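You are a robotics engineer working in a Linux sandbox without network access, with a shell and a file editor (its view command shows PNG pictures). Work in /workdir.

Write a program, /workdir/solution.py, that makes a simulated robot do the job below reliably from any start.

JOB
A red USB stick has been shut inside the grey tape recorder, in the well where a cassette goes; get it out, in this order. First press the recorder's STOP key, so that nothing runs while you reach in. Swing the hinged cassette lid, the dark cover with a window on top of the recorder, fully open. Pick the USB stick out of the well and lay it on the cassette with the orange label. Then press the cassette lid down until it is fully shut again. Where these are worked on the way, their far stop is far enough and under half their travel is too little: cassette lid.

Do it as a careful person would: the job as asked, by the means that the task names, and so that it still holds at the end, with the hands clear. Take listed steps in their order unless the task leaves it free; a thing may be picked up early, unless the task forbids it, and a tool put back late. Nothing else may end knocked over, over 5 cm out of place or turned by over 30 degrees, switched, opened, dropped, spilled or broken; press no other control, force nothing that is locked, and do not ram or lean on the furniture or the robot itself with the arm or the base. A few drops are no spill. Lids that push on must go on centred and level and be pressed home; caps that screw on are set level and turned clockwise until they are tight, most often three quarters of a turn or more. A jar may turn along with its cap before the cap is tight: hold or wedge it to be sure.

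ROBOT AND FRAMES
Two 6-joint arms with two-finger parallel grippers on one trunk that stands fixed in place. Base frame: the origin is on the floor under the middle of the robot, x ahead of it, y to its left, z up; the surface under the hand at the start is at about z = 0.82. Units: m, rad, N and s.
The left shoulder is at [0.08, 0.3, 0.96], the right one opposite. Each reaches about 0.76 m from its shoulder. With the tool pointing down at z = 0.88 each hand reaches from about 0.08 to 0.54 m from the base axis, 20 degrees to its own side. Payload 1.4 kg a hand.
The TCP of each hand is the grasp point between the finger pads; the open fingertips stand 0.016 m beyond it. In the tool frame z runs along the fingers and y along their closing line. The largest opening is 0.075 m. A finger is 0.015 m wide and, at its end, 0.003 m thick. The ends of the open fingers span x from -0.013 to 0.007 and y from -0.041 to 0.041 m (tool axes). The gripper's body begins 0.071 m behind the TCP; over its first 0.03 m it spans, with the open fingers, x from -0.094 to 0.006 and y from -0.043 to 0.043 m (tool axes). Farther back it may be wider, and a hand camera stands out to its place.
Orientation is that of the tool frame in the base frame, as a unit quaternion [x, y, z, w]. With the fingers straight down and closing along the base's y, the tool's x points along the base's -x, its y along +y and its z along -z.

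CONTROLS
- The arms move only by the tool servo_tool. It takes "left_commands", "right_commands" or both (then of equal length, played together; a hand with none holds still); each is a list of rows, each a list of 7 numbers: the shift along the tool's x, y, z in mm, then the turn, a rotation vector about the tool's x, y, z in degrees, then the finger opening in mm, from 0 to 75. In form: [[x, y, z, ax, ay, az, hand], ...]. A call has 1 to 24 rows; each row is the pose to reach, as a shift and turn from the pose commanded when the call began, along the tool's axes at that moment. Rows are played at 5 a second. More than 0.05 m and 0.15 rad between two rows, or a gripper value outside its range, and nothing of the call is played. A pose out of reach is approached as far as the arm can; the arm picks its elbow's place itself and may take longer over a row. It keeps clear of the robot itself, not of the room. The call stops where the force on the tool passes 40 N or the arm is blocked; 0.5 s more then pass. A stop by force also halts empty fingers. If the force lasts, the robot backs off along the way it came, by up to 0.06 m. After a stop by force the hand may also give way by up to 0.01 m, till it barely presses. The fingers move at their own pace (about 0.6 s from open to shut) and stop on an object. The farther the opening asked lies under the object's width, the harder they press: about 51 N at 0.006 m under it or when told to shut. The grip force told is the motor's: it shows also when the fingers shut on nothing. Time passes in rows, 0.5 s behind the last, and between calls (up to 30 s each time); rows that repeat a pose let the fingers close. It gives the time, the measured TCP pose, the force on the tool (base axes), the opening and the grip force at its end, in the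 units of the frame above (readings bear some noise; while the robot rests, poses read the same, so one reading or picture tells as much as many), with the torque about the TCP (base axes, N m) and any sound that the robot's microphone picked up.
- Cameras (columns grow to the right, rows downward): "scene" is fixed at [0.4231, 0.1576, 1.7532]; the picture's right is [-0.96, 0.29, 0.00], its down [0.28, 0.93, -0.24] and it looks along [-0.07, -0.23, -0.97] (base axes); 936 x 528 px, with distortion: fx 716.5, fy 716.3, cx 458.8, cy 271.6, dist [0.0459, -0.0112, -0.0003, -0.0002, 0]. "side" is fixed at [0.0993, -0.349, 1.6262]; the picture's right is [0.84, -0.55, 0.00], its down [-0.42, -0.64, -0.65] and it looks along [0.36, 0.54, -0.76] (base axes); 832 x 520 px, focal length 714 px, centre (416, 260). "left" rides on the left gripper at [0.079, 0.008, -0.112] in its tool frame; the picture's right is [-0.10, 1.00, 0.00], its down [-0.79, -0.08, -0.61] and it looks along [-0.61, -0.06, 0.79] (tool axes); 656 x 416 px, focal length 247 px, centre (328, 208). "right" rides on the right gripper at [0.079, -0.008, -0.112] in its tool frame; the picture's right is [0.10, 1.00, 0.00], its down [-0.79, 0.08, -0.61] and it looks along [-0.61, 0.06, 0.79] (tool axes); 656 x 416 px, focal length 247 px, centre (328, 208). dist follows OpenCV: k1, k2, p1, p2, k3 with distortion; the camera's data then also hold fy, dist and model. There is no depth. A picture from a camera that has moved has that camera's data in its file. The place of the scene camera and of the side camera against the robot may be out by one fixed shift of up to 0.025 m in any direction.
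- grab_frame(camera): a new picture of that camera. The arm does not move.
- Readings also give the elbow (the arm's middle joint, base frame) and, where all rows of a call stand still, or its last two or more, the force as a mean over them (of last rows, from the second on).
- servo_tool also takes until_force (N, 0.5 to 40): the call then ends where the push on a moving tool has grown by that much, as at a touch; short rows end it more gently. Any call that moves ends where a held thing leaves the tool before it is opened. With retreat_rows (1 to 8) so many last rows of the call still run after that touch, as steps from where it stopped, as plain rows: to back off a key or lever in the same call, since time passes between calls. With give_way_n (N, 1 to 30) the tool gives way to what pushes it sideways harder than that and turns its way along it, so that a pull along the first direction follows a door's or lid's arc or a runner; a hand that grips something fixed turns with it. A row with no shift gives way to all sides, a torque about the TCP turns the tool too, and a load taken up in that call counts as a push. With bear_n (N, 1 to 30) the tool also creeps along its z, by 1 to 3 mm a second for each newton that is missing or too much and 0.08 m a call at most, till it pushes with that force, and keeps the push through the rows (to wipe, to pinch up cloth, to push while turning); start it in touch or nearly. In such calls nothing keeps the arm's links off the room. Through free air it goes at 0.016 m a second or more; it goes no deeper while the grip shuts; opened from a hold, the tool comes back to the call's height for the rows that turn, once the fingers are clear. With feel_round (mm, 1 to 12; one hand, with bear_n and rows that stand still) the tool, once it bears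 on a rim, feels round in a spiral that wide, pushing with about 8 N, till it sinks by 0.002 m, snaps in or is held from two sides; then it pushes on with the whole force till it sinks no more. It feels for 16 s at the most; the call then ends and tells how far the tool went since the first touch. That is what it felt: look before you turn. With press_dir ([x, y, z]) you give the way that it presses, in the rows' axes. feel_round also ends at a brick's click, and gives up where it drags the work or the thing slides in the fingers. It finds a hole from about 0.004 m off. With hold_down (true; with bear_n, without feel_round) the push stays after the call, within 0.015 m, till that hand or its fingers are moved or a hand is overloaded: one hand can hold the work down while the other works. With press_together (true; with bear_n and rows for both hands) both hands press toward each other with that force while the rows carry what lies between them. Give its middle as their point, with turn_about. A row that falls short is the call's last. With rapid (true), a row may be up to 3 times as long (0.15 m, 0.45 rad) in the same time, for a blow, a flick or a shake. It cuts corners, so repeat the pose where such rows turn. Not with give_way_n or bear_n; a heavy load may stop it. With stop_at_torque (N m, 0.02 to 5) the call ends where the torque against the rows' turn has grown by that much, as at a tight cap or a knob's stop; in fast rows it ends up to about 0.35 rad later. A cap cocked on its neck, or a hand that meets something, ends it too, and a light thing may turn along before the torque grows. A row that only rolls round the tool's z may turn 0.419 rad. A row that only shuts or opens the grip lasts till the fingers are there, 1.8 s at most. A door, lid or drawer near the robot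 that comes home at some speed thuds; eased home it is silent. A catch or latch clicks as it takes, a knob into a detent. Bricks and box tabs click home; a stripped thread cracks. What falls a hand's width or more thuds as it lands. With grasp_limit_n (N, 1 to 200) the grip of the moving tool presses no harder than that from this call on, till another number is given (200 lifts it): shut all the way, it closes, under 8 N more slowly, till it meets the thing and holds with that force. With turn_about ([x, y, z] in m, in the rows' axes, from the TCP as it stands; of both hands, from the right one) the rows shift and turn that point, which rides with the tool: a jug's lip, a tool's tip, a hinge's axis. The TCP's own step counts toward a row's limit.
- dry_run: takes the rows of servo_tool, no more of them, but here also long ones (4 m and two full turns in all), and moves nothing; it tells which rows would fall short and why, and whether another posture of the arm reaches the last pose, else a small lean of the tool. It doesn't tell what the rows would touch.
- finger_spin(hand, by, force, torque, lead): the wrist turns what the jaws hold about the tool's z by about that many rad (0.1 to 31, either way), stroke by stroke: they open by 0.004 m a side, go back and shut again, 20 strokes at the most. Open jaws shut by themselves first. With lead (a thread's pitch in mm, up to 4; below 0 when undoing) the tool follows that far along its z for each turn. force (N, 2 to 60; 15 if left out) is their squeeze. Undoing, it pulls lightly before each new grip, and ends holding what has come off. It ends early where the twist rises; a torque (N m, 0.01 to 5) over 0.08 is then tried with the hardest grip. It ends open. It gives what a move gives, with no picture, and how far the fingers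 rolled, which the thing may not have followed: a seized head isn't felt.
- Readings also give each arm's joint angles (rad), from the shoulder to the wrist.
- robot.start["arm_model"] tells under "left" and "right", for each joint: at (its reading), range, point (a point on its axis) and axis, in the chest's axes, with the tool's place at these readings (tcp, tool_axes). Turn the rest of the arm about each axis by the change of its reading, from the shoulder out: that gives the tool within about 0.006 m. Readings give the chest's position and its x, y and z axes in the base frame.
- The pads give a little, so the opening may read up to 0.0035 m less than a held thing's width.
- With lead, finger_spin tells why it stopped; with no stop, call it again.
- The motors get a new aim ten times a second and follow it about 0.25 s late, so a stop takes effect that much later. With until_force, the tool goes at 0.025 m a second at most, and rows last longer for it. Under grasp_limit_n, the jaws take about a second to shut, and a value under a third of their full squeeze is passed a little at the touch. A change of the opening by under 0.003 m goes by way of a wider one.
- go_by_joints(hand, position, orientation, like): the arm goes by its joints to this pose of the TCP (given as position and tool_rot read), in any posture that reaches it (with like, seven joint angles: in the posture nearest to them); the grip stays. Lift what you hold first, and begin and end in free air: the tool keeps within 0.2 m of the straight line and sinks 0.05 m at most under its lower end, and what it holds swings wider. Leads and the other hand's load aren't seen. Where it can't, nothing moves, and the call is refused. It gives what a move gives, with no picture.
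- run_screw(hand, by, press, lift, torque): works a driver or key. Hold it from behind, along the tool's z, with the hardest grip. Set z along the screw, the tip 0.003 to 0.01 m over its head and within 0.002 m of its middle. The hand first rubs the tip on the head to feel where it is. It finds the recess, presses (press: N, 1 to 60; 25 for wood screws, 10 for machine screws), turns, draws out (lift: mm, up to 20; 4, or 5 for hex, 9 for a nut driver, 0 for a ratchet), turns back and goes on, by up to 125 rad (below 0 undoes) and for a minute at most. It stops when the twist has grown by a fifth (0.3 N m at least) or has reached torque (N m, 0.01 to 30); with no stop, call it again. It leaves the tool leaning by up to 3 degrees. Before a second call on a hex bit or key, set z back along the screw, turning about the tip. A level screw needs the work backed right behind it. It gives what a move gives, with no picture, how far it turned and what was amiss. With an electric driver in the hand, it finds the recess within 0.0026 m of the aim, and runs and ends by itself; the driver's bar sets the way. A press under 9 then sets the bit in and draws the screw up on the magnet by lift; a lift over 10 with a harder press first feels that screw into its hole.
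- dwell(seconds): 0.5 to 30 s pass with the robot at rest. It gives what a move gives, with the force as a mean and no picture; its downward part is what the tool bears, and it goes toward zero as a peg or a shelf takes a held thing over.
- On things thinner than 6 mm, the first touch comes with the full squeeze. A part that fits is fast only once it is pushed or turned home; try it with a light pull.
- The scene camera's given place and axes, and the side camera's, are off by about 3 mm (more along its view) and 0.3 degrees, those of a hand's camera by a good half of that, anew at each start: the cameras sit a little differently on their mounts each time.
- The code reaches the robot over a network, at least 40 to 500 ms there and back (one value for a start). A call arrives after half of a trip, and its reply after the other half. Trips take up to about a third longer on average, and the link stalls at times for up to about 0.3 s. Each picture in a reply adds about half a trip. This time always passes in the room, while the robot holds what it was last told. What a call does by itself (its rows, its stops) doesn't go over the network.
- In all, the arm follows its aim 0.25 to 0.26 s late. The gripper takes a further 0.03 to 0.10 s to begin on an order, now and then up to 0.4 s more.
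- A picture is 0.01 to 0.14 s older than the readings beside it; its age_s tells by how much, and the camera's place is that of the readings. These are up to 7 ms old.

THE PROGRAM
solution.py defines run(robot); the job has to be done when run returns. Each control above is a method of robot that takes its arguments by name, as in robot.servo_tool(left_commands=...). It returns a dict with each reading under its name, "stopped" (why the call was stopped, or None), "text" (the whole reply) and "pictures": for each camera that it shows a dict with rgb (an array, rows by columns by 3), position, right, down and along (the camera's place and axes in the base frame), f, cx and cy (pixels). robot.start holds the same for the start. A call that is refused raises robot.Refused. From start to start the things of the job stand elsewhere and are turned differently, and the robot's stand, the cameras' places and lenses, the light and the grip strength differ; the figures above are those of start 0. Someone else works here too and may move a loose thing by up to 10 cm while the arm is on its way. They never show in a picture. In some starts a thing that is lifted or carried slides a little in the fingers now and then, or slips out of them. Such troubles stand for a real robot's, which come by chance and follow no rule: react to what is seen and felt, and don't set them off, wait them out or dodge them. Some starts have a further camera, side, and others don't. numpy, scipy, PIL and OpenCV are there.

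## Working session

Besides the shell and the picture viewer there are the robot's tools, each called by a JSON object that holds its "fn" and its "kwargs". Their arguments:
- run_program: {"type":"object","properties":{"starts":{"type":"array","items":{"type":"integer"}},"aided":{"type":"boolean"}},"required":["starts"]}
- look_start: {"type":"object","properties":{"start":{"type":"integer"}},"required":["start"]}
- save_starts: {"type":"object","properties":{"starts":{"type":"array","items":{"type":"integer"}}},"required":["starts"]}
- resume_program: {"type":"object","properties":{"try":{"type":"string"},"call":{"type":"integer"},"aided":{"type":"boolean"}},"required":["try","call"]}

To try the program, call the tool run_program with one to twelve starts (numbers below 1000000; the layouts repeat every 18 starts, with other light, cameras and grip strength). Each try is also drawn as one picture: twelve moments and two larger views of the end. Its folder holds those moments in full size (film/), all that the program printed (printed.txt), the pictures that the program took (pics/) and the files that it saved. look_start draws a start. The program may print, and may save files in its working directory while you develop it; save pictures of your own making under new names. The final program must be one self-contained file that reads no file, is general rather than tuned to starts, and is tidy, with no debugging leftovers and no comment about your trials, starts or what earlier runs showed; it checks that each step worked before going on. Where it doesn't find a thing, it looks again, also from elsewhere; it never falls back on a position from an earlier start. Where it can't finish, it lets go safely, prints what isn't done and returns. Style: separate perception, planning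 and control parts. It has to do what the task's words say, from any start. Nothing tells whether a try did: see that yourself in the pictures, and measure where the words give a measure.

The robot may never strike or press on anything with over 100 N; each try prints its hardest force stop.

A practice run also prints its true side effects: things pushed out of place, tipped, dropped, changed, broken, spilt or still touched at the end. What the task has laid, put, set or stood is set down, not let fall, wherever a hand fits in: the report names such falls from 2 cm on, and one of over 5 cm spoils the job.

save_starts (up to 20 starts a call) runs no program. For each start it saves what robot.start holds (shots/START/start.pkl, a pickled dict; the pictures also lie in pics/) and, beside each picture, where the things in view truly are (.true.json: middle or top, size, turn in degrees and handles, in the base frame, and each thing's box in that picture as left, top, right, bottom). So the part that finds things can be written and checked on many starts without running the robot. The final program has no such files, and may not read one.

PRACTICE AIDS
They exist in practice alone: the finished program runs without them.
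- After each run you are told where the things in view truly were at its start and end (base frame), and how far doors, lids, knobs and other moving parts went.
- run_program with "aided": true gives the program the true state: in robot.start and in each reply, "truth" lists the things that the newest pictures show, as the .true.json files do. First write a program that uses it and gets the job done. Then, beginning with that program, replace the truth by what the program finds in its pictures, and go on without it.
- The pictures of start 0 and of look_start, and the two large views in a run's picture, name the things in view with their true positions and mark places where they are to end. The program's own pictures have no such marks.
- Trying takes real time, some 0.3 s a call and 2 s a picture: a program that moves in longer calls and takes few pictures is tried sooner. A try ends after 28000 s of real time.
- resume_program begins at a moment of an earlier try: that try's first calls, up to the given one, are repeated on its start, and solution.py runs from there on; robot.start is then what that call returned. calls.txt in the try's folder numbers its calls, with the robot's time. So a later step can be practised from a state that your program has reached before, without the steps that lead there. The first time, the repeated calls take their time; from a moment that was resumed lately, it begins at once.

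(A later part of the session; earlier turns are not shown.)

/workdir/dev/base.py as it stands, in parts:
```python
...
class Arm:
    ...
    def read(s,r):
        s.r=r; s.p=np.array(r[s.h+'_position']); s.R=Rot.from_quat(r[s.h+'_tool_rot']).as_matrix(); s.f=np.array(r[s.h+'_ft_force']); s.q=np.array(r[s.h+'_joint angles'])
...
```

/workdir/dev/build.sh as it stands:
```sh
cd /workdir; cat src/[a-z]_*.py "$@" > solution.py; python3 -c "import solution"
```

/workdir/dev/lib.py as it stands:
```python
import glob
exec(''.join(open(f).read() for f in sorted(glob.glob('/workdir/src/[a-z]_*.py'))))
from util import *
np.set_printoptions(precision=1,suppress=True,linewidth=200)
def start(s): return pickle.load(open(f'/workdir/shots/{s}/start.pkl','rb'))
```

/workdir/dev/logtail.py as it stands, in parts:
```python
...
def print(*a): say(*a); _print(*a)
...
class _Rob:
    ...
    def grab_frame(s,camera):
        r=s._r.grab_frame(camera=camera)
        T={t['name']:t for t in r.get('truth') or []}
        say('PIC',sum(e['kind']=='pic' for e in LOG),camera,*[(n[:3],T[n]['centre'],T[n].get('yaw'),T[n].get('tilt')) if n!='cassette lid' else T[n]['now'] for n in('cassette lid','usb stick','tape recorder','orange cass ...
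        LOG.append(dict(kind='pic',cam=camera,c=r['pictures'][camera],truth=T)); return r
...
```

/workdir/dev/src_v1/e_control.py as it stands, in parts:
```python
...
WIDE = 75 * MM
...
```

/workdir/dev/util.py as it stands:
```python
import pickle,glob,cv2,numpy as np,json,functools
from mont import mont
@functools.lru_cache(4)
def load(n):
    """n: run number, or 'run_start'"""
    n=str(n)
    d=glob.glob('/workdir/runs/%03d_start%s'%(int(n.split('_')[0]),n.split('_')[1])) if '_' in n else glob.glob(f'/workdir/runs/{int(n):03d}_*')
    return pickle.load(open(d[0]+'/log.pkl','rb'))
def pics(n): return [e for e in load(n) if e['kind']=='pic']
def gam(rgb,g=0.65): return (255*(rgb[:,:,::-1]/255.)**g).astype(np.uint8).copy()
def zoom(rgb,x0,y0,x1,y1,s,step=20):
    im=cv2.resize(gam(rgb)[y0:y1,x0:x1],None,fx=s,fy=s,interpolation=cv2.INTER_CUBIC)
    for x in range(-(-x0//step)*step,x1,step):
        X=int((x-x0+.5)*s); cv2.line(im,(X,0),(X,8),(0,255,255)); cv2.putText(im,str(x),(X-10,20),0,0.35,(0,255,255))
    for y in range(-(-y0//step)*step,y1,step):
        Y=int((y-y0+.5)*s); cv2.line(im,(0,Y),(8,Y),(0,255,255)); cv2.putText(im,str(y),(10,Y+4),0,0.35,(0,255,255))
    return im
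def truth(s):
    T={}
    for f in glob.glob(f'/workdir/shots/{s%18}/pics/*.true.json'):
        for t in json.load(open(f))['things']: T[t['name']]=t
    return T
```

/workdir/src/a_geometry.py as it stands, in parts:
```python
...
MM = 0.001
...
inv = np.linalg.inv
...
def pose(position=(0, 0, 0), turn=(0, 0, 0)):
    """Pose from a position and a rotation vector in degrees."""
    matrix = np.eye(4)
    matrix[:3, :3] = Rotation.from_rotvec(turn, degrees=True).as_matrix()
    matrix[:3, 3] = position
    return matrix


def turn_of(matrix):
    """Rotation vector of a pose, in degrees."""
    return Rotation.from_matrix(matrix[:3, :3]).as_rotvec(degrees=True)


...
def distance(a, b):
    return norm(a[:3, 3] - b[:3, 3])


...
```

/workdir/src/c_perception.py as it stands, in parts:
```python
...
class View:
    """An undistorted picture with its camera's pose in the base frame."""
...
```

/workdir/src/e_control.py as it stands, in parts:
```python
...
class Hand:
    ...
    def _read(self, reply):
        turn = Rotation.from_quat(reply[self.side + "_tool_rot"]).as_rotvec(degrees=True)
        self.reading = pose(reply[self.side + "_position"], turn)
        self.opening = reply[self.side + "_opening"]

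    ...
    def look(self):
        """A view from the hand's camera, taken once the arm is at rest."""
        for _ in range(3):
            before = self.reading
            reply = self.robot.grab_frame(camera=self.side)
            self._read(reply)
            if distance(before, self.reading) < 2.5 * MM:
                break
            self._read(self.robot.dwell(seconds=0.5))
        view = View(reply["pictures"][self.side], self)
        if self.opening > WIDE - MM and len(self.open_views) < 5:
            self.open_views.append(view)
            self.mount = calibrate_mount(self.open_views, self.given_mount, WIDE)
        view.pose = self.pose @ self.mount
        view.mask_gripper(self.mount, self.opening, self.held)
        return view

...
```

{"fn": "run_program", "kwargs": {"starts": [52,53,41,40,44,37], "aided": true}}

```text
start 52: the program crashed; ended at 8 s after 6 calls; force stops 0; side effects: none; picture: runs/007_start52/film.png
truly, at the start (base frame, m): tape stop key middle [0.443, 0.163, 0.868], slid to -0.0 (shut 0.0, open 0.002); cassette lid middle [0.541, 0.18, 0.873], turned to -0.0 degrees (shut 0.0, open 105.0); usb stick middle [0.541, 0.185, 0.862], turned -89.0 degrees; orange cassette middle [0.566, -0.106, 0.825], turned -34.0 degrees; tape play key middle [0.443, 0.231, 0.868], slid to -0.0 (shut 0.0, open 0.002); tape rewind key middle [0.443, 0.197, 0.868], slid to -0.0 (shut 0.0, open 0.002); tape record key middle [0.443, 0.129, 0.868], slid to -0.0 (shut 0.0, open 0.002); tape volume knob middle [0.482, 0.128, 0.871], turned to 135.0 degrees (shut 0.0, open 270.0); tape recorder middle [0.55, 0.18, 0.849], turned -90.0 degrees; crumpled lyric sheet middle [0.59, 0.355, 0.841], turned -90.0 degrees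; headphone plug middle [0.6, -0.368, 0.826], turned -90.0 degrees; green-tipped rechargeable cell middle [0.604, -0.242, 0.827], turned -82.0 degrees; green-tipped rechargeable cell middle [0.613, -0.282, 0.827], turned -102.0 degrees; guitar pick middle [0.678, -0.316, 0.821], turned -60.0 degrees; headphone cord middle [0.646, -0.473, 0.823]; red lead plug middle [0.608, 0.06, 0.826], turned -90.0 degrees
truly, at the end (base frame, m): tape stop key middle [0.443, 0.163, 0.868], slid to -0.0 (shut 0.0, open 0.002); cassette lid middle [0.541, 0.18, 0.873], turned to -0.0 degrees (shut 0.0, open 105.0); usb stick middle [0.541, 0.185, 0.862], turned -89.0 degrees; orange cassette middle [0.566, -0.106, 0.825], turned -34.0 degrees; tape rewind key middle [0.443, 0.197, 0.868], slid to -0.0 (shut 0.0, open 0.002); tape play key middle [0.443, 0.231, 0.868], slid to -0.0 (shut 0.0, open 0.002); tape volume knob middle [0.482, 0.128, 0.871], turned to 135.0 degrees (shut 0.0, open 270.0); tape record key middle [0.443, 0.129, 0.868], slid to -0.0 (shut 0.0, open 0.002); tape recorder middle [0.55, 0.18, 0.849], turned -90.0 degrees; red lead plug middle [0.608, 0.06, 0.826], turned -90.0 degrees; crumpled lyric sheet middle [0.59, 0.355, 0.841], turned -90.0 degrees; yellow lead plug middle [0.618, -0.02, 0.826], turned -90.0 degrees; headphone plug middle [0.6, -0.368, 0.826], turned -90.0 degrees; green-tipped rechargeable cell middle [0.613, -0.282, 0.827], turned -102.0 degrees; green-tipped rechargeable cell middle [0.604, -0.242, 0.827], turned -82.0 degrees; headphone cord middle [0.646, -0.473, 0.823]
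truly, parts that move: tape stop key slides from 0 (shut) to 2 (open) mm: -0 at the start, -0 to -0 on the way, -0 at the end; cassette lid turns from 0 (shut) to 105 (open) degrees: -0 at the start, -0 to -0 on the way, -0 at the end; tape play key slides from 0 (shut) to 2 (open) mm: -0 at the start, -0 to -0 on the way, -0 at the end; tape rewind key slides from 0 (shut) to 2 (open) mm: -0 at the start, -0 to -0 on the way, -0 at the end; tape record key slides from 0 (shut) to 2 (open) mm: -0 at the start, -0 to -0 on the way, -0 at the end; tape volume knob turns from 0 (shut) to 270 (open) degrees: 135 at the start, 135 to 135 on the way, 135 at the end; tempo knob turns from 0 (shut) to 270 (open) degrees: 68 at the start, 68 to 68 on the way, 68 at the end
Traceback (most recent call last):
  File "solution.py", line 1360, in run
    try: _run(_Rob(robot))
         ~~~~^^^^^^^^^^^^^
  File "solution.py", line 1301, in run
    step(place)
    ~~~~^^^^^^^
  File "solution.py", line 1090, in survey
    self.inspect_lid()
    ~~~~~~~~~~~~~~~~^^
  File "solution.py", line 1075, in inspect_lid
    _, view = self.approach_recorder(
              ~~~~~~~~~~~~~~~~~~~~~~^
  File "solution.py", line 1063, in approach_recorder
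    view = hand.look()
  File "solution.py", line 1337, in _l
    m=s.mount; v=_look(s,*a,**k); [e for e in LOG if e['kind']=='pic'][-1].update(reading=s.reading,pose=s.pose,mount=s.mount,opening=s.opening)
                 ~~~~~^^^^^^^^^^
  File "solution.py", line 847, in look
    self._read(reply)
    ~~~~~~~~~~^^^^^^^
  File "solution.py", line 814, in _read
    turn = Rotation.from_quat(reply[self.side + "_tool_rot"]).as_rotvec(degrees=True)
                              ~~~~~^^^^^^^^^^^^^^^^^^^^^^^^^
KeyError: 'left_tool_rot'

start 53: the program crashed; ended at 8 s after 6 calls; force stops 0; side effects: none; picture: runs/007_start53/film.png
truly, at the start (base frame, m): tape stop key middle [0.443, 0.113, 0.868], slid to -0.0 (shut 0.0, open 0.002); cassette lid middle [0.541, 0.13, 0.873], turned to -0.0 degrees (shut 0.0, open 105.0); usb stick middle [0.541, 0.135, 0.862], turned -89.0 degrees; orange cassette middle [0.48, -0.206, 0.825], turned 54.0 degrees; tape play key middle [0.443, 0.181, 0.868], slid to -0.0 (shut 0.0, open 0.002); tape rewind key middle [0.443, 0.147, 0.868], slid to -0.0 (shut 0.0, open 0.002); crumpled lyric sheet middle [0.59, 0.305, 0.841], turned -90.0 degrees; green-tipped rechargeable cell middle [0.604, -0.292, 0.827], turned -82.0 degrees; green-tipped rechargeable cell middle [0.613, -0.332, 0.827], turned -102.0 degrees; tape record key middle [0.443, 0.079, 0.868], slid to -0.0 (shut 0.0, open 0.002); tape recorder middle [0.55, 0.13, 0.849], turned -90.0 degrees; headphone plug middle [0.6, -0.418, 0.826], turned -90.0 degrees; tape volume knob middle [0.482, 0.078, 0.871], turned to 135.0 degrees (shut 0.0, open 270.0); guitar pick middle [0.678, -0.366, 0.821], turned -60.0 degrees; tempo knob middle [0.714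, -0.266, 0.853], turned to 68.0 degrees (shut 0.0, open 270.0); metronome start key middle [0.71, -0.229, 0.847], slid to -0.0 (shut 0.0, open 0.002)
truly, at the end (base frame, m): tape stop key middle [0.443, 0.113, 0.868], slid to -0.0 (shut 0.0, open 0.002); cassette lid middle [0.541, 0.13, 0.873], turned to -0.0 degrees (shut 0.0, open 105.0); usb stick middle [0.541, 0.135, 0.862], turned -89.0 degrees; orange cassette middle [0.48, -0.206, 0.825], turned 54.0 degrees; tape rewind key middle [0.443, 0.147, 0.868], slid to -0.0 (shut 0.0, open 0.002); tape play key middle [0.443, 0.181, 0.868], slid to -0.0 (shut 0.0, open 0.002); tape volume knob middle [0.482, 0.078, 0.871], turned to 135.0 degrees (shut 0.0, open 270.0); tape record key middle [0.443, 0.079, 0.868], slid to -0.0 (shut 0.0, open 0.002); tape recorder middle [0.55, 0.13, 0.849], turned -90.0 degrees; red lead plug middle [0.608, 0.01, 0.826], turned -90.0 degrees; crumpled lyric sheet middle [0.59, 0.305, 0.841], turned -90.0 degrees; yellow lead plug middle [0.618, -0.07, 0.826], turned -90.0 degrees; headphone plug middle [0.6, -0.418, 0.826], turned -90.0 degrees; green-tipped rechargeable cell middle [0.613, -0.332, 0.827], turned -102.0 degrees; green-tipped rechargeable cell middle [0.604, -0.292, 0.827], turned -82.0 degrees; patch lead middle [0.746, -0.034, 0.823]
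truly, parts that move: tape stop key slides from 0 (shut) to 2 (open) mm: -0 at the start, -0 to -0 on the way, -0 at the end; cassette lid turns from 0 (shut) to 105 (open) degrees: -0 at the start, -0 to -0 on the way, -0 at the end; tape play key slides from 0 (shut) to 2 (open) mm: -0 at the start, -0 to -0 on the way, -0 at the end; tape rewind key slides from 0 (shut) to 2 (open) mm: -0 at the start, -0 to -0 on the way, -0 at the end; tape record key slides from 0 (shut) to 2 (open) mm: -0 at the start, -0 to -0 on the way, -0 at the end; tape volume knob turns from 0 (shut) to 270 (open) degrees: 135 at the start, 135 to 135 on the way, 135 at the end; tempo knob turns from 0 (shut) to 270 (open) degrees: 68 at the start, 68 to 68 on the way, 68 at the end; metronome start key slides from 0 (shut) to 2 (open) mm: -0 at the start, -0 to -0 on the way, -0 at the end
Traceback (most recent call last):
  File "solution.py", line 1360, in run
    try: _run(_Rob(robot))
         ~~~~^^^^^^^^^^^^^
  File "solution.py", line 1301, in run
    step(place)
    ~~~~^^^^^^^
  File "solution.py", line 1090, in survey
    self.inspect_lid()
    ~~~~~~~~~~~~~~~~^^
  File "solution.py", line 1075, in inspect_lid
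    _, view = self.approach_recorder(
              ~~~~~~~~~~~~~~~~~~~~~~^
  File "solution.py", line 1063, in approach_recorder
    view = hand.look()
  File "solution.py", line 1337, in _l
    m=s.mount; v=_look(s,*a,**k); [e for e in LOG if e['kind']=='pic'][-1].update(reading=s.reading,pose=s.pose,mount=s.mount,opening=s.opening)
                 ~~~~~^^^^^^^^^^
  File "solution.py", line 847, in look
    self._read(reply)
    ~~~~~~~~~~^^^^^^^
  File "solution.py", line 814, in _read
    turn = Rotation.from_quat(reply[self.side + "_tool_rot"]).as_rotvec(degrees=True)
                              ~~~~~^^^^^^^^^^^^^^^^^^^^^^^^^
KeyError: 'left_tool_rot'

start 41: the program crashed; ended at 9 s after 6 calls; force stops 0; side effects: none; picture: runs/007_start41/film.png
truly, at the start (base frame, m): tape stop key middle [0.443, 0.063, 0.868], slid to -0.0 (shut 0.0, open 0.002); cassette lid middle [0.541, 0.08, 0.873], turned to -0.0 degrees (shut 0.0, open 105.0); usb stick middle [0.541, 0.085, 0.862], turned -89.0 degrees; orange cassette middle [0.431, -0.192, 0.825], turned -58.0 degrees; tape play key middle [0.443, 0.131, 0.868], slid to -0.0 (shut 0.0, open 0.002); crumpled lyric sheet middle [0.59, 0.255, 0.841], turned -90.0 degrees; tape rewind key middle [0.443, 0.097, 0.868], slid to -0.0 (shut 0.0, open 0.002); green-tipped rechargeable cell middle [0.604, -0.342, 0.827], turned -82.0 degrees; green-tipped rechargeable cell middle [0.613, -0.382, 0.827], turned -102.0 degrees; tape recorder middle [0.55, 0.08, 0.849], turned -90.0 degrees; tape record key middle [0.443, 0.029, 0.868], slid to -0.0 (shut 0.0, open 0.002); tape volume knob middle [0.482, 0.028, 0.871], turned to 135.0 degrees (shut 0.0, open 270.0); yellow lead plug middle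 [0.618, -0.12, 0.826], turned -90.0 degrees; guitar pick middle [0.678, -0.416, 0.821], turned -60.0 degrees; metronome start key middle [0.71, -0.279, 0.847], slid to -0.0 (shut 0.0, open 0.002); tempo knob middle [0.714, -0.316, 0.853], turned to 68.0 degrees (shut 0.0, open 270.0)
truly, at the end (base frame, m): tape stop key middle [0.443, 0.063, 0.868], slid to -0.0 (shut 0.0, open 0.002); cassette lid middle [0.541, 0.08, 0.873], turned to -0.0 degrees (shut 0.0, open 105.0); usb stick middle [0.541, 0.085, 0.862], turned -89.0 degrees; orange cassette middle [0.431, -0.192, 0.825], turned -58.0 degrees; tape rewind key middle [0.443, 0.097, 0.868], slid to -0.0 (shut 0.0, open 0.002); tape volume knob middle [0.482, 0.028, 0.871], turned to 135.0 degrees (shut 0.0, open 270.0); tape record key middle [0.443, 0.029, 0.868], slid to -0.0 (shut 0.0, open 0.002); tape play key middle [0.443, 0.131, 0.868], slid to -0.0 (shut 0.0, open 0.002); tape recorder middle [0.55, 0.08, 0.849], turned -90.0 degrees; red lead plug middle [0.608, -0.04, 0.826], turned -90.0 degrees; crumpled lyric sheet middle [0.59, 0.255, 0.841], turned -90.0 degrees; yellow lead plug middle [0.618, -0.12, 0.826], turned -90.0 degrees; headphone plug middle [0.6, -0.468, 0.826], turned -90.0 degrees; green-tipped rechargeable cell middle [0.604, -0.342, 0.827], turned -82.0 degrees; green-tipped rechargeable cell middle [0.613, -0.382, 0.827], turned -102.0 degrees; patch lead middle [0.746, -0.084, 0.823]
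truly, parts that move: tape stop key slides from 0 (shut) to 2 (open) mm: -0 at the start, -0 to -0 on the way, -0 at the end; cassette lid turns from 0 (shut) to 105 (open) degrees: -0 at the start, -0 to -0 on the way, -0 at the end; tape play key slides from 0 (shut) to 2 (open) mm: -0 at the start, -0 to -0 on the way, -0 at the end; tape rewind key slides from 0 (shut) to 2 (open) mm: -0 at the start, -0 to -0 on the way, -0 at the end; tape record key slides from 0 (shut) to 2 (open) mm: -0 at the start, -0 to -0 on the way, -0 at the end; tape volume knob turns from 0 (shut) to 270 (open) degrees: 135 at the start, 135 to 135 on the way, 135 at the end; metronome start key slides from 0 (shut) to 2 (open) mm: -0 at the start, -0 to -0 on the way, -0 at the end; tempo knob turns from 0 (shut) to 270 (open) degrees: 68 at the start, 68 to 68 on the way, 68 at the end
Traceback (most recent call last):
  File "solution.py", line 1360, in run
    try: _run(_Rob(robot))
         ~~~~^^^^^^^^^^^^^
  File "solution.py", line 1301, in run
    step(place)
    ~~~~^^^^^^^
  File "solution.py", line 1090, in survey
    self.inspect_lid()
    ~~~~~~~~~~~~~~~~^^
  File "solution.py", line 1075, in inspect_lid
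    _, view = self.approach_recorder(
              ~~~~~~~~~~~~~~~~~~~~~~^
  File "solution.py", line 1063, in approach_recorder
    view = hand.look()
  File "solution.py", line 1337, in _l
    m=s.mount; v=_look(s,*a,**k); [e for e in LOG if e['kind']=='pic'][-1].update(reading=s.reading,pose=s.pose,mount=s.mount,opening=s.opening)
                 ~~~~~^^^^^^^^^^
  File "solution.py", line 847, in look
    self._read(reply)
    ~~~~~~~~~~^^^^^^^
  File "solution.py", line 814, in _read
    turn = Rotation.from_quat(reply[self.side + "_tool_rot"]).as_rotvec(degrees=True)
                              ~~~~~^^^^^^^^^^^^^^^^^^^^^^^^^
KeyError: 'left_tool_rot'

start 40: the program crashed; ended at 9 s after 6 calls; force stops 0; side effects: none; picture: runs/007_start40/film.png
truly, at the start (base frame, m): tape stop key middle [0.443, 0.063, 0.868], slid to -0.0 (shut 0.0, open 0.002); cassette lid middle [0.541, 0.08, 0.873], turned to -0.0 degrees (shut 0.0, open 105.0); usb stick middle [0.541, 0.085, 0.862], turned -89.0 degrees; orange cassette middle [0.504, -0.092, 0.825], turned 161.0 degrees; tape play key middle [0.443, 0.131, 0.868], slid to -0.0 (shut 0.0, open 0.002); crumpled lyric sheet middle [0.59, 0.255, 0.841], turned -90.0 degrees; tape rewind key middle [0.443, 0.097, 0.868], slid to -0.0 (shut 0.0, open 0.002); green-tipped rechargeable cell middle [0.604, -0.342, 0.827], turned -82.0 degrees; headphone plug middle [0.6, -0.468, 0.826], turned -90.0 degrees; tape recorder middle [0.55, 0.08, 0.849], turned -90.0 degrees; tape record key middle [0.443, 0.029, 0.868], slid to -0.0 (shut 0.0, open 0.002); tape volume knob middle [0.482, 0.028, 0.871], turned to 135.0 degrees (shut 0.0, open 270.0); yellow lead plug middle [0.618, -0.12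, 0.826], turned -90.0 degrees; guitar pick middle [0.678, -0.416, 0.821], turned -60.0 degrees; metronome start key middle [0.71, -0.279, 0.847], slid to -0.0 (shut 0.0, open 0.002); tempo knob middle [0.714, -0.316, 0.853], turned to 68.0 degrees (shut 0.0, open 270.0)
truly, at the end (base frame, m): tape stop key middle [0.443, 0.063, 0.868], slid to -0.0 (shut 0.0, open 0.002); cassette lid middle [0.541, 0.08, 0.873], turned to -0.0 degrees (shut 0.0, open 105.0); usb stick middle [0.541, 0.085, 0.862], turned -89.0 degrees; orange cassette middle [0.504, -0.092, 0.825], turned 161.0 degrees; tape rewind key middle [0.443, 0.097, 0.868], slid to -0.0 (shut 0.0, open 0.002); tape volume knob middle [0.482, 0.028, 0.871], turned to 135.0 degrees (shut 0.0, open 270.0); tape play key middle [0.443, 0.131, 0.868], slid to -0.0 (shut 0.0, open 0.002); tape record key middle [0.443, 0.029, 0.868], slid to -0.0 (shut 0.0, open 0.002); tape recorder middle [0.55, 0.08, 0.849], turned -90.0 degrees; red lead plug middle [0.608, -0.04, 0.826], turned -90.0 degrees; crumpled lyric sheet middle [0.59, 0.255, 0.841], turned -90.0 degrees; yellow lead plug middle [0.618, -0.12, 0.826], turned -90.0 degrees; headphone plug middle [0.6, -0.468, 0.826], turned -90.0 degrees; green-tipped rechargeable cell middle [0.604, -0.342, 0.827], turned -82.0 degrees; green-tipped rechargeable cell middle [0.613, -0.382, 0.827], turned -102.0 degrees; patch lead middle [0.746, -0.084, 0.823]
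truly, parts that move: tape stop key slides from 0 (shut) to 2 (open) mm: -0 at the start, -0 to -0 on the way, -0 at the end; cassette lid turns from 0 (shut) to 105 (open) degrees: -0 at the start, -0 to -0 on the way, -0 at the end; tape play key slides from 0 (shut) to 2 (open) mm: -0 at the start, -0 to -0 on the way, -0 at the end; tape rewind key slides from 0 (shut) to 2 (open) mm: -0 at the start, -0 to -0 on the way, -0 at the end; tape record key slides from 0 (shut) to 2 (open) mm: -0 at the start, -0 to -0 on the way, -0 at the end; tape volume knob turns from 0 (shut) to 270 (open) degrees: 135 at the start, 135 to 135 on the way, 135 at the end; metronome start key slides from 0 (shut) to 2 (open) mm: -0 at the start, -0 to -0 on the way, -0 at the end; tempo knob turns from 0 (shut) to 270 (open) degrees: 68 at the start, 68 to 68 on the way, 68 at the end
Traceback (most recent call last):
  File "solution.py", line 1360, in run
    try: _run(_Rob(robot))
         ~~~~^^^^^^^^^^^^^
  File "solution.py", line 1301, in run
    step(place)
    ~~~~^^^^^^^
  File "solution.py", line 1090, in survey
    self.inspect_lid()
    ~~~~~~~~~~~~~~~~^^
  File "solution.py", line 1075, in inspect_lid
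    _, view = self.approach_recorder(
              ~~~~~~~~~~~~~~~~~~~~~~^
  File "solution.py", line 1063, in approach_recorder
    view = hand.look()
  File "solution.py", line 1337, in _l
    m=s.mount; v=_look(s,*a,**k); [e for e in LOG if e['kind']=='pic'][-1].update(reading=s.reading,pose=s.pose,mount=s.mount,opening=s.opening)
                 ~~~~~^^^^^^^^^^
  File "solution.py", line 847, in look
    self._read(reply)
    ~~~~~~~~~~^^^^^^^
  File "solution.py", line 814, in _read
    turn = Rotation.from_quat(reply[self.side + "_tool_rot"]).as_rotvec(degrees=True)
                              ~~~~~^^^^^^^^^^^^^^^^^^^^^^^^^
KeyError: 'left_tool_rot'

start 44: the program crashed; ended at 9 s after 6 calls; force stops 0; side effects: none; picture: runs/007_start44/film.png
truly, at the start (base frame, m): tape stop key middle [0.443, 0.113, 0.868], slid to -0.0 (shut 0.0, open 0.002); cassette lid middle [0.541, 0.13, 0.873], turned to -0.0 degrees (shut 0.0, open 105.0); usb stick middle [0.541, 0.135, 0.862], turned -89.0 degrees; orange cassette middle [0.438, -0.103, 0.825], turned 116.0 degrees; tape play key middle [0.443, 0.181, 0.868], slid to -0.0 (shut 0.0, open 0.002); tape rewind key middle [0.443, 0.147, 0.868], slid to -0.0 (shut 0.0, open 0.002); crumpled lyric sheet middle [0.59, 0.305, 0.841], turned -90.0 degrees; green-tipped rechargeable cell middle [0.604, -0.292, 0.827], turned -82.0 degrees; green-tipped rechargeable cell middle [0.613, -0.332, 0.827], turned -102.0 degrees; tape record key middle [0.443, 0.079, 0.868], slid to -0.0 (shut 0.0, open 0.002); tape recorder middle [0.55, 0.13, 0.849], turned -90.0 degrees; tape volume knob middle [0.482, 0.078, 0.871], turned to 135.0 degrees (shut 0.0, open 270.0); guitar pick middle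 [0.678, -0.366, 0.821], turned -60.0 degrees; tempo knob middle [0.714, -0.266, 0.853], turned to 68.0 degrees (shut 0.0, open 270.0); metronome start key middle [0.71, -0.229, 0.847], slid to -0.0 (shut 0.0, open 0.002); yellow lead plug middle [0.618, -0.07, 0.826], turned -90.0 degrees
truly, at the end (base frame, m): tape stop key middle [0.443, 0.113, 0.868], slid to -0.0 (shut 0.0, open 0.002); cassette lid middle [0.541, 0.13, 0.873], turned to -0.0 degrees (shut 0.0, open 105.0); usb stick middle [0.541, 0.135, 0.862], turned -89.0 degrees; orange cassette middle [0.438, -0.103, 0.825], turned 116.0 degrees; tape rewind key middle [0.443, 0.147, 0.868], slid to -0.0 (shut 0.0, open 0.002); tape record key middle [0.443, 0.079, 0.868], slid to -0.0 (shut 0.0, open 0.002); tape play key middle [0.443, 0.181, 0.868], slid to -0.0 (shut 0.0, open 0.002); tape volume knob middle [0.482, 0.078, 0.871], turned to 135.0 degrees (shut 0.0, open 270.0); tape recorder middle [0.55, 0.13, 0.849], turned -90.0 degrees; red lead plug middle [0.608, 0.01, 0.826], turned -90.0 degrees; crumpled lyric sheet middle [0.59, 0.305, 0.841], turned -90.0 degrees; yellow lead plug middle [0.618, -0.07, 0.826], turned -90.0 degrees; headphone plug middle [0.6, -0.418, 0.826], turned -90.0 degrees; green-tipped rechargeable cell middle [0.613, -0.332, 0.827], turned -102.0 degrees; green-tipped rechargeable cell middle [0.604, -0.292, 0.827], turned -82.0 degrees; headphone cord middle [0.646, -0.523, 0.823]
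truly, parts that move: tape stop key slides from 0 (shut) to 2 (open) mm: -0 at the start, -0 to -0 on the way, -0 at the end; cassette lid turns from 0 (shut) to 105 (open) degrees: -0 at the start, -0 to -0 on the way, -0 at the end; tape play key slides from 0 (shut) to 2 (open) mm: -0 at the start, -0 to -0 on the way, -0 at the end; tape rewind key slides from 0 (shut) to 2 (open) mm: -0 at the start, -0 to -0 on the way, -0 at the end; tape record key slides from 0 (shut) to 2 (open) mm: -0 at the start, -0 to -0 on the way, -0 at the end; tape volume knob turns from 0 (shut) to 270 (open) degrees: 135 at the start, 135 to 135 on the way, 135 at the end; tempo knob turns from 0 (shut) to 270 (open) degrees: 68 at the start, 68 to 68 on the way, 68 at the end; metronome start key slides from 0 (shut) to 2 (open) mm: -0 at the start, -0 to -0 on the way, -0 at the end
Traceback (most recent call last):
  File "solution.py", line 1360, in run
    try: _run(_Rob(robot))
         ~~~~^^^^^^^^^^^^^
  File "solution.py", line 1301, in run
    step(place)
    ~~~~^^^^^^^
  File "solution.py", line 1090, in survey
    self.inspect_lid()
    ~~~~~~~~~~~~~~~~^^
  File "solution.py", line 1075, in inspect_lid
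    _, view = self.approach_recorder(
              ~~~~~~~~~~~~~~~~~~~~~~^
  File "solution.py", line 1063, in approach_recorder
    view = hand.look()
  File "solution.py", line 1337, in _l
    m=s.mount; v=_look(s,*a,**k); [e for e in LOG if e['kind']=='pic'][-1].update(reading=s.reading,pose=s.pose,mount=s.mount,opening=s.opening)
                 ~~~~~^^^^^^^^^^
  File "solution.py", line 847, in look
    self._read(reply)
    ~~~~~~~~~~^^^^^^^
  File "solution.py", line 814, in _read
    turn = Rotation.from_quat(reply[self.side + "_tool_rot"]).as_rotvec(degrees=True)
                              ~~~~~^^^^^^^^^^^^^^^^^^^^^^^^^
KeyError: 'left_tool_rot'

start 37: the program crashed; ended at 8 s after 6 calls; force stops 0; side effects: none; picture: runs/007_start37/film.png
truly, at the start (base frame, m): tape stop key middle [0.393, 0.063, 0.868], slid to -0.0 (shut 0.0, open 0.002); cassette lid middle [0.491, 0.08, 0.873], turned to -0.0 degrees (shut 0.0, open 105.0); usb stick middle [0.491, 0.085, 0.862], turned -89.0 degrees; orange cassette middle [0.3, -0.158, 0.825], turned -112.0 degrees; crumpled lyric sheet middle [0.54, 0.255, 0.841], turned -90.0 degrees; tape play key middle [0.393, 0.131, 0.868], slid to -0.0 (shut 0.0, open 0.002); green-tipped rechargeable cell middle [0.554, -0.342, 0.827], turned -82.0 degrees; green-tipped rechargeable cell middle [0.563, -0.382, 0.827], turned -102.0 degrees; tape rewind key middle [0.393, 0.097, 0.868], slid to -0.0 (shut 0.0, open 0.002); headphone plug middle [0.55, -0.468, 0.826], turned -90.0 degrees; tape recorder middle [0.5, 0.08, 0.849], turned -90.0 degrees; yellow lead plug middle [0.568, -0.12, 0.826], turned -90.0 degrees; metronome start key middle [0.66, -0.279, 0.847], slid to -0.0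 (shut 0.0, open 0.002); guitar pick middle [0.628, -0.416, 0.821], turned -60.0 degrees; tempo knob middle [0.664, -0.316, 0.853], turned to 68.0 degrees (shut 0.0, open 270.0); tape record key middle [0.393, 0.029, 0.868], slid to -0.0 (shut 0.0, open 0.002)
truly, at the end (base frame, m): tape stop key middle [0.393, 0.063, 0.868], slid to -0.0 (shut 0.0, open 0.002); cassette lid middle [0.491, 0.08, 0.873], turned to -0.0 degrees (shut 0.0, open 105.0); usb stick middle [0.491, 0.085, 0.862], turned -89.0 degrees; orange cassette middle [0.3, -0.158, 0.825], turned -112.0 degrees; tape rewind key middle [0.393, 0.097, 0.868], slid to -0.0 (shut 0.0, open 0.002); tape play key middle [0.393, 0.131, 0.868], slid to -0.0 (shut 0.0, open 0.002); tape volume knob middle [0.432, 0.028, 0.871], turned to 135.0 degrees (shut 0.0, open 270.0); tape record key middle [0.393, 0.029, 0.868], slid to -0.0 (shut 0.0, open 0.002); tape recorder middle [0.5, 0.08, 0.849], turned -90.0 degrees; red lead plug middle [0.558, -0.04, 0.826], turned -90.0 degrees; crumpled lyric sheet middle [0.54, 0.255, 0.841], turned -90.0 degrees; headphone plug middle [0.55, -0.468, 0.826], turned -90.0 degrees; green-tipped rechargeable cell middle [0.554, -0.342, 0.827], turned -82.0 degrees; green-tipped rechargeable cell middle [0.563, -0.382, 0.827], turned -102.0 degrees; yellow lead plug middle [0.568, -0.12, 0.826], turned -90.0 degrees; guitar pick middle [0.628, -0.416, 0.821], turned -60.0 degrees
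truly, parts that move: tape stop key slides from 0 (shut) to 2 (open) mm: -0 at the start, -0 to -0 on the way, -0 at the end; cassette lid turns from 0 (shut) to 105 (open) degrees: -0 at the start, -0 to -0 on the way, -0 at the end; tape play key slides from 0 (shut) to 2 (open) mm: -0 at the start, -0 to -0 on the way, -0 at the end; tape rewind key slides from 0 (shut) to 2 (open) mm: -0 at the start, -0 to -0 on the way, -0 at the end; metronome start key slides from 0 (shut) to 2 (open) mm: -0 at the start, -0 to -0 on the way, -0 at the end; tempo knob turns from 0 (shut) to 270 (open) degrees: 68 at the start, 68 to 68 on the way, 68 at the end; tape record key slides from 0 (shut) to 2 (open) mm: -0 at the start, -0 to -0 on the way, -0 at the end; tape volume knob turns from 0 (shut) to 270 (open) degrees: 135 at the start, 135 to 135 on the way, 135 at the end
Traceback (most recent call last):
  File "solution.py", line 1360, in run
    try: _run(_Rob(robot))
         ~~~~^^^^^^^^^^^^^
  File "solution.py", line 1301, in run
    step(place)
    ~~~~^^^^^^^
  File "solution.py", line 1090, in survey
    self.inspect_lid()
    ~~~~~~~~~~~~~~~~^^
  File "solution.py", line 1075, in inspect_lid
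    _, view = self.approach_recorder(
              ~~~~~~~~~~~~~~~~~~~~~~^
  File "solution.py", line 1063, in approach_recorder
    view = hand.look()
  File "solution.py", line 1337, in _l
    m=s.mount; v=_look(s,*a,**k); [e for e in LOG if e['kind']=='pic'][-1].update(reading=s.reading,pose=s.pose,mount=s.mount,opening=s.opening)
                 ~~~~~^^^^^^^^^^
  File "solution.py", line 847, in look
    self._read(reply)
    ~~~~~~~~~~^^^^^^^
  File "solution.py", line 814, in _read
    turn = Rotation.from_quat(reply[self.side + "_tool_rot"]).as_rotvec(degrees=True)
                              ~~~~~^^^^^^^^^^^^^^^^^^^^^^^^^
KeyError: 'left_tool_rot'
```

```bash
cd /workdir/dev && cat > t31.py <<'E'
from lib import *
for n in ('6_20','6_26'):
    P=[p for p in pics(n) if p['cam']=='left' and 'reading' in p]
    print(P[0]['c'].keys(), P[0]['c']['position'],P[0]['c']['right'])
    m0=None
    for p in P:
        m=inv(p['reading'])@View(p['c']).pose
        if m0 is None: m0=m
        d=View(p['c']).pose@inv(m0)
        print(np.round((d-p['reading'])[:3,3]*1000,2).tolist(),np.round(turn_of(inv(d)@p['reading']),2).tolist(),p['c'].get('age_s'))
E
python3 t31.py
```

```text
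dict_keys(['position', 'right', 'down', 'along', 'f', 'cx', 'cy', 'age_s', 'rgb']) [0.3 0.2 1. ] [0.1 1.  0. ]
[0.0, 0.0, 0.0] [0.0, 0.0, 0.0] 0.05
[-0.25, -0.25, 0.02] [-0.05, 0.01, -0.02] 0.05
[-0.06, 0.33, -0.03] [0.01, 0.01, 0.03] 0.032
[0.0, 0.39, 0.01] [-0.04, -0.04, 0.01] 0.04
[-0.34, -0.06, 0.21] [-0.05, 0.02, -0.06] 0.033
[-0.2, -0.38, 0.51] [-0.08, -0.01, -0.12] 0.055
[-0.12, 0.03, -0.02] [-0.06, 0.08, -0.02] 0.033
[0.47, 0.13, 0.08] [-0.05, 0.03, -0.0] 0.035
[-0.25, 0.0, 0.21] [-0.07, 0.03, 0.03] 0.053
[-0.08, 0.35, 0.3] [0.05, 0.05, 0.05] 0.025
[0.19, 0.11, 0.07] [-0.01, -0.02, -0.02] 0.053
[0.19, -0.01, 0.08] [-0.02, -0.01, -0.03] 0.046
[-0.16, -1.62, 0.34] [0.09, 0.08, 0.06] 0.054
[-0.02, -0.71, -0.05] [0.09, 0.06, 0.05] 0.023
[0.3, -1.05, 0.64] [-0.02, 0.13, 0.04] 0.032
[0.0, -0.71, -0.21] [-0.01, 0.09, 0.05] 0.024
[-0.41, 0.2, -0.0] [0.05, 0.06, 0.0] 0.042
[-1.06, 0.4, -0.97] [0.1, -0.23, 0.22] 0.042
dict_keys(['position', 'right', 'down', 'along', 'f', 'cx', 'cy', 'age_s', 'rgb']) [0.4 0.1 1. ] [0.1 1.  0. ]
[0.0, 0.0, 0.0] [-0.0, -0.0, 0.0] 0.03
[0.44, 1.17, -0.38] [0.16, -0.08, 0.04] 0.033
[-0.12, 0.36, 0.02] [-0.03, -0.08, -0.0] 0.017
[0.21, 0.97, -0.16] [0.12, -0.05, 0.06] 0.02
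[-0.3, 0.27, -0.62] [0.02, -0.07, -0.01] 0.022
[-0.08, 0.31, 0.24] [-0.01, -0.15, -0.0] 0.027
[-0.08, 0.33, -0.13] [-0.03, -0.12, -0.04] 0.027
[0.26, 0.31, 0.05] [-0.04, -0.01, -0.0] 0.018
[-0.12, 0.32, -0.15] [-0.03, -0.1, -0.08] 0.03
[-0.11, 0.21, -0.13] [-0.04, -0.09, -0.09] 0.021
[-2.29, 1.53, -8.47] [-0.82, -0.23, 0.28] 0.028
[-2.32, 1.38, -9.62] [-0.93, -0.27, 0.34] 0.033
[-1.68, 1.37, 4.5] [0.56, 0.1, -0.23] 0.017
[-0.36, 1.8, -4.59] [-0.07, -0.24, -0.13] 0.019
[-0.19, 1.8, -4.47] [-0.03, -0.23, -0.13] 0.03
[-0.18, 1.8, -4.47] [-0.02, -0.24, -0.14] 0.015
[-0.16, 1.8, -4.47] [-0.02, -0.24, -0.13] 0.032
[-0.05, 1.8, -4.46] [-0.01, -0.23, -0.14] 0.016
[-0.03, 1.89, -4.45] [0.0, -0.23, -0.13] 0.044
[0.09, 1.88, -4.44] [0.01, -0.23, -0.13] 0.028
```

```bash
cd /workdir && python3 - <<'E'
p='src/e_control.py'; s=open(p).read()
old=s[s.index('        for _ in range(3):\n            before = self.reading'):s.index('        if self.opening > WIDE - MM')]
new='''        for _ in range(3):
            view = View(self.robot.grab_frame(camera=self.side)["pictures"][self.side], self)
            before, self.reading = self.reading, view.pose @ inv(self.given_mount)
            if distance(before, self.reading) < 2.5 * MM:
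                break
            self._read(self.robot.dwell(seconds=0.5))
'''
open(p,'w').write(s.replace(old,new))
E
bash dev/build.sh dev/logtail.py && echo ok
```

```text
ok
```

{"fn": "run_program", "kwargs": {"starts": [52,41], "aided": true}}

```text
start 52: the program ran to its end; ended at 191 s after 154 calls; force stops 0; side effects: none; picture: runs/008_start52/film.png
truly, at the start (base frame, m): tape stop key middle [0.443, 0.163, 0.868], slid to -0.0 (shut 0.0, open 0.002); cassette lid middle [0.541, 0.18, 0.873], turned to -0.0 degrees (shut 0.0, open 105.0); usb stick middle [0.541, 0.185, 0.862], turned -89.0 degrees; orange cassette middle [0.566, -0.106, 0.825], turned -34.0 degrees; tape play key middle [0.443, 0.231, 0.868], slid to -0.0 (shut 0.0, open 0.002); tape rewind key middle [0.443, 0.197, 0.868], slid to -0.0 (shut 0.0, open 0.002); tape record key middle [0.443, 0.129, 0.868], slid to -0.0 (shut 0.0, open 0.002); tape volume knob middle [0.482, 0.128, 0.871], turned to 135.0 degrees (shut 0.0, open 270.0); tape recorder middle [0.55, 0.18, 0.849], turned -90.0 degrees; crumpled lyric sheet middle [0.59, 0.355, 0.841], turned -90.0 degrees; headphone plug middle [0.6, -0.368, 0.826], turned -90.0 degrees; green-tipped rechargeable cell middle [0.604, -0.242, 0.827], turned -82.0 degrees; green-tipped rechargeable cell middle [0.613, -0.282, 0.827], turned -102.0 degrees; guitar pick middle [0.678, -0.316, 0.821], turned -60.0 degrees; headphone cord middle [0.646, -0.473, 0.823]; red lead plug middle [0.608, 0.06, 0.826], turned -90.0 degrees
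truly, at the end (base frame, m): tape stop key middle [0.443, 0.163, 0.868], slid to -0.0 (shut 0.0, open 0.002); cassette lid middle [0.541, 0.18, 0.873], turned to -0.0 degrees (shut 0.0, open 105.0); usb stick middle [0.566, -0.106, 0.835], turned -39.0 degrees; orange cassette middle [0.56, -0.101, 0.825], turned -34.0 degrees; tape play key middle [0.443, 0.231, 0.868], slid to -0.0 (shut 0.0, open 0.002); tape rewind key middle [0.443, 0.197, 0.868], slid to -0.0 (shut 0.0, open 0.002); tape record key middle [0.443, 0.129, 0.868], slid to -0.0 (shut 0.0, open 0.002); tape volume knob middle [0.482, 0.128, 0.871], turned to 135.0 degrees (shut 0.0, open 270.0); tape recorder middle [0.55, 0.18, 0.849], turned -90.0 degrees; crumpled lyric sheet middle [0.59, 0.355, 0.841], turned -90.0 degrees; headphone plug middle [0.6, -0.368, 0.826], turned -90.0 degrees; green-tipped rechargeable cell middle [0.613, -0.282, 0.827], turned -102.0 degrees; green-tipped rechargeable cell middle [0.604, -0.242, 0.827], turned -82.0 degrees; headphone cord middle [0.646, -0.473, 0.823]; guitar pick middle [0.678, -0.316, 0.821], turned -60.0 degrees; red lead plug middle [0.608, 0.06, 0.826], turned -90.0 degrees
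truly, parts that move: tape stop key slides from 0 (shut) to 2 (open) mm: -0 at the start, -0 to 2 on the way, -0 at the end; cassette lid turns from 0 (shut) to 105 (open) degrees: -0 at the start, -0 to 105 on the way, -0 at the end; tape play key slides from 0 (shut) to 2 (open) mm: -0 at the start, -0 to -0 on the way, -0 at the end; tape rewind key slides from 0 (shut) to 2 (open) mm: -0 at the start, -0 to -0 on the way, -0 at the end; tape record key slides from 0 (shut) to 2 (open) mm: -0 at the start, -0 to -0 on the way, -0 at the end; tape volume knob turns from 0 (shut) to 270 (open) degrees: 135 at the start, 135 to 135 on the way, 135 at the end; tempo knob turns from 0 (shut) to 270 (open) degrees: 68 at the start, 68 to 68 on the way, 68 at the end; metronome start key slides from 0 (shut) to 2 (open) mm: -0 at the start, -0 to -0 on the way, -0 at the end
Done: find the things
Done: press STOP
Done: open the lid
Done: lay the stick on the cassette
Done: shut the lid
Done: see that the stick is still in place

start 41: the program ran to its end; ended at 132 s after 106 calls; force stops 0; side effects: none; picture: runs/008_start41/film.png
truly, at the start (base frame, m): tape stop key middle [0.443, 0.063, 0.868], slid to -0.0 (shut 0.0, open 0.002); cassette lid middle [0.541, 0.08, 0.873], turned to -0.0 degrees (shut 0.0, open 105.0); usb stick middle [0.541, 0.085, 0.862], turned -89.0 degrees; orange cassette middle [0.431, -0.192, 0.825], turned -58.0 degrees; tape play key middle [0.443, 0.131, 0.868], slid to -0.0 (shut 0.0, open 0.002); crumpled lyric sheet middle [0.59, 0.255, 0.841], turned -90.0 degrees; tape rewind key middle [0.443, 0.097, 0.868], slid to -0.0 (shut 0.0, open 0.002); green-tipped rechargeable cell middle [0.604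, -0.342, 0.827], turned -82.0 degrees; green-tipped rechargeable cell middle [0.613, -0.382, 0.827], turned -102.0 degrees; tape recorder middle [0.55, 0.08, 0.849], turned -90.0 degrees; tape record key middle [0.443, 0.029, 0.868], slid to -0.0 (shut 0.0, open 0.002); tape volume knob middle [0.482, 0.028, 0.871], turned to 135.0 degrees (shut 0.0, open 270.0); yellow lead plug middle [0.618, -0.12, 0.826], turned -90.0 degrees; guitar pick middle [0.678, -0.416, 0.821], turned -60.0 degrees; metronome start key middle [0.71, -0.279, 0.847], slid to -0.0 (shut 0.0, open 0.002); tempo knob middle [0.714, -0.316, 0.853], turned to 68.0 degrees (shut 0.0, open 270.0)
truly, at the end (base frame, m): tape stop key middle [0.443, 0.063, 0.868], slid to -0.0 (shut 0.0, open 0.002); cassette lid middle [0.541, 0.08, 0.873], turned to -0.0 degrees (shut 0.0, open 105.0); usb stick middle [0.425, -0.195, 0.835], turned -52.0 degrees; orange cassette middle [0.425, -0.192, 0.825], turned -59.0 degrees; tape play key middle [0.443, 0.131, 0.868], slid to -0.0 (shut 0.0, open 0.002); tape rewind key middle [0.443, 0.097, 0.868], slid to -0.0 (shut 0.0, open 0.002); crumpled lyric sheet middle [0.59, 0.255, 0.841], turned -90.0 degrees; tape record key middle [0.443, 0.029, 0.868], slid to -0.0 (shut 0.0, open 0.002); headphone plug middle [0.6, -0.468, 0.826], turned -90.0 degrees; green-tipped rechargeable cell middle [0.604, -0.342, 0.827], turned -82.0 degrees; green-tipped rechargeable cell middle [0.613, -0.382, 0.827], turned -102.0 degrees; tape volume knob middle [0.482, 0.028, 0.871], turned to 135.0 degrees (shut 0.0, open 270.0); tape recorder middle [0.55, 0.08, 0.849], turned -90.0 degrees; guitar pick middle [0.678, -0.416, 0.821], turned -60.0 degrees; headphone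 cord middle [0.646, -0.573, 0.823]; tempo knob middle [0.714, -0.316, 0.853], turned to 68.0 degrees (shut 0.0, open 270.0)
truly, parts that move: tape stop key slides from 0 (shut) to 2 (open) mm: -0 at the start, -0 to 1.8 on the way, -0 at the end; cassette lid turns from 0 (shut) to 105 (open) degrees: -0 at the start, -0 to 105 on the way, -0 at the end; tape play key slides from 0 (shut) to 2 (open) mm: -0 at the start, -0 to -0 on the way, -0 at the end; tape rewind key slides from 0 (shut) to 2 (open) mm: -0 at the start, -0 to -0 on the way, -0 at the end; tape record key slides from 0 (shut) to 2 (open) mm: -0 at the start, -0 to -0 on the way, -0 at the end; tape volume knob turns from 0 (shut) to 270 (open) degrees: 135 at the start, 135 to 135 on the way, 135 at the end; metronome start key slides from 0 (shut) to 2 (open) mm: -0 at the start, -0 to -0 on the way, -0 at the end; tempo knob turns from 0 (shut) to 270 (open) degrees: 68 at the start, 68 to 68 on the way, 68 at the end
Done: find the things
Done: press STOP
Done: open the lid
Done: lay the stick on the cassette
Done: shut the lid
Done: see that the stick is still in place
```

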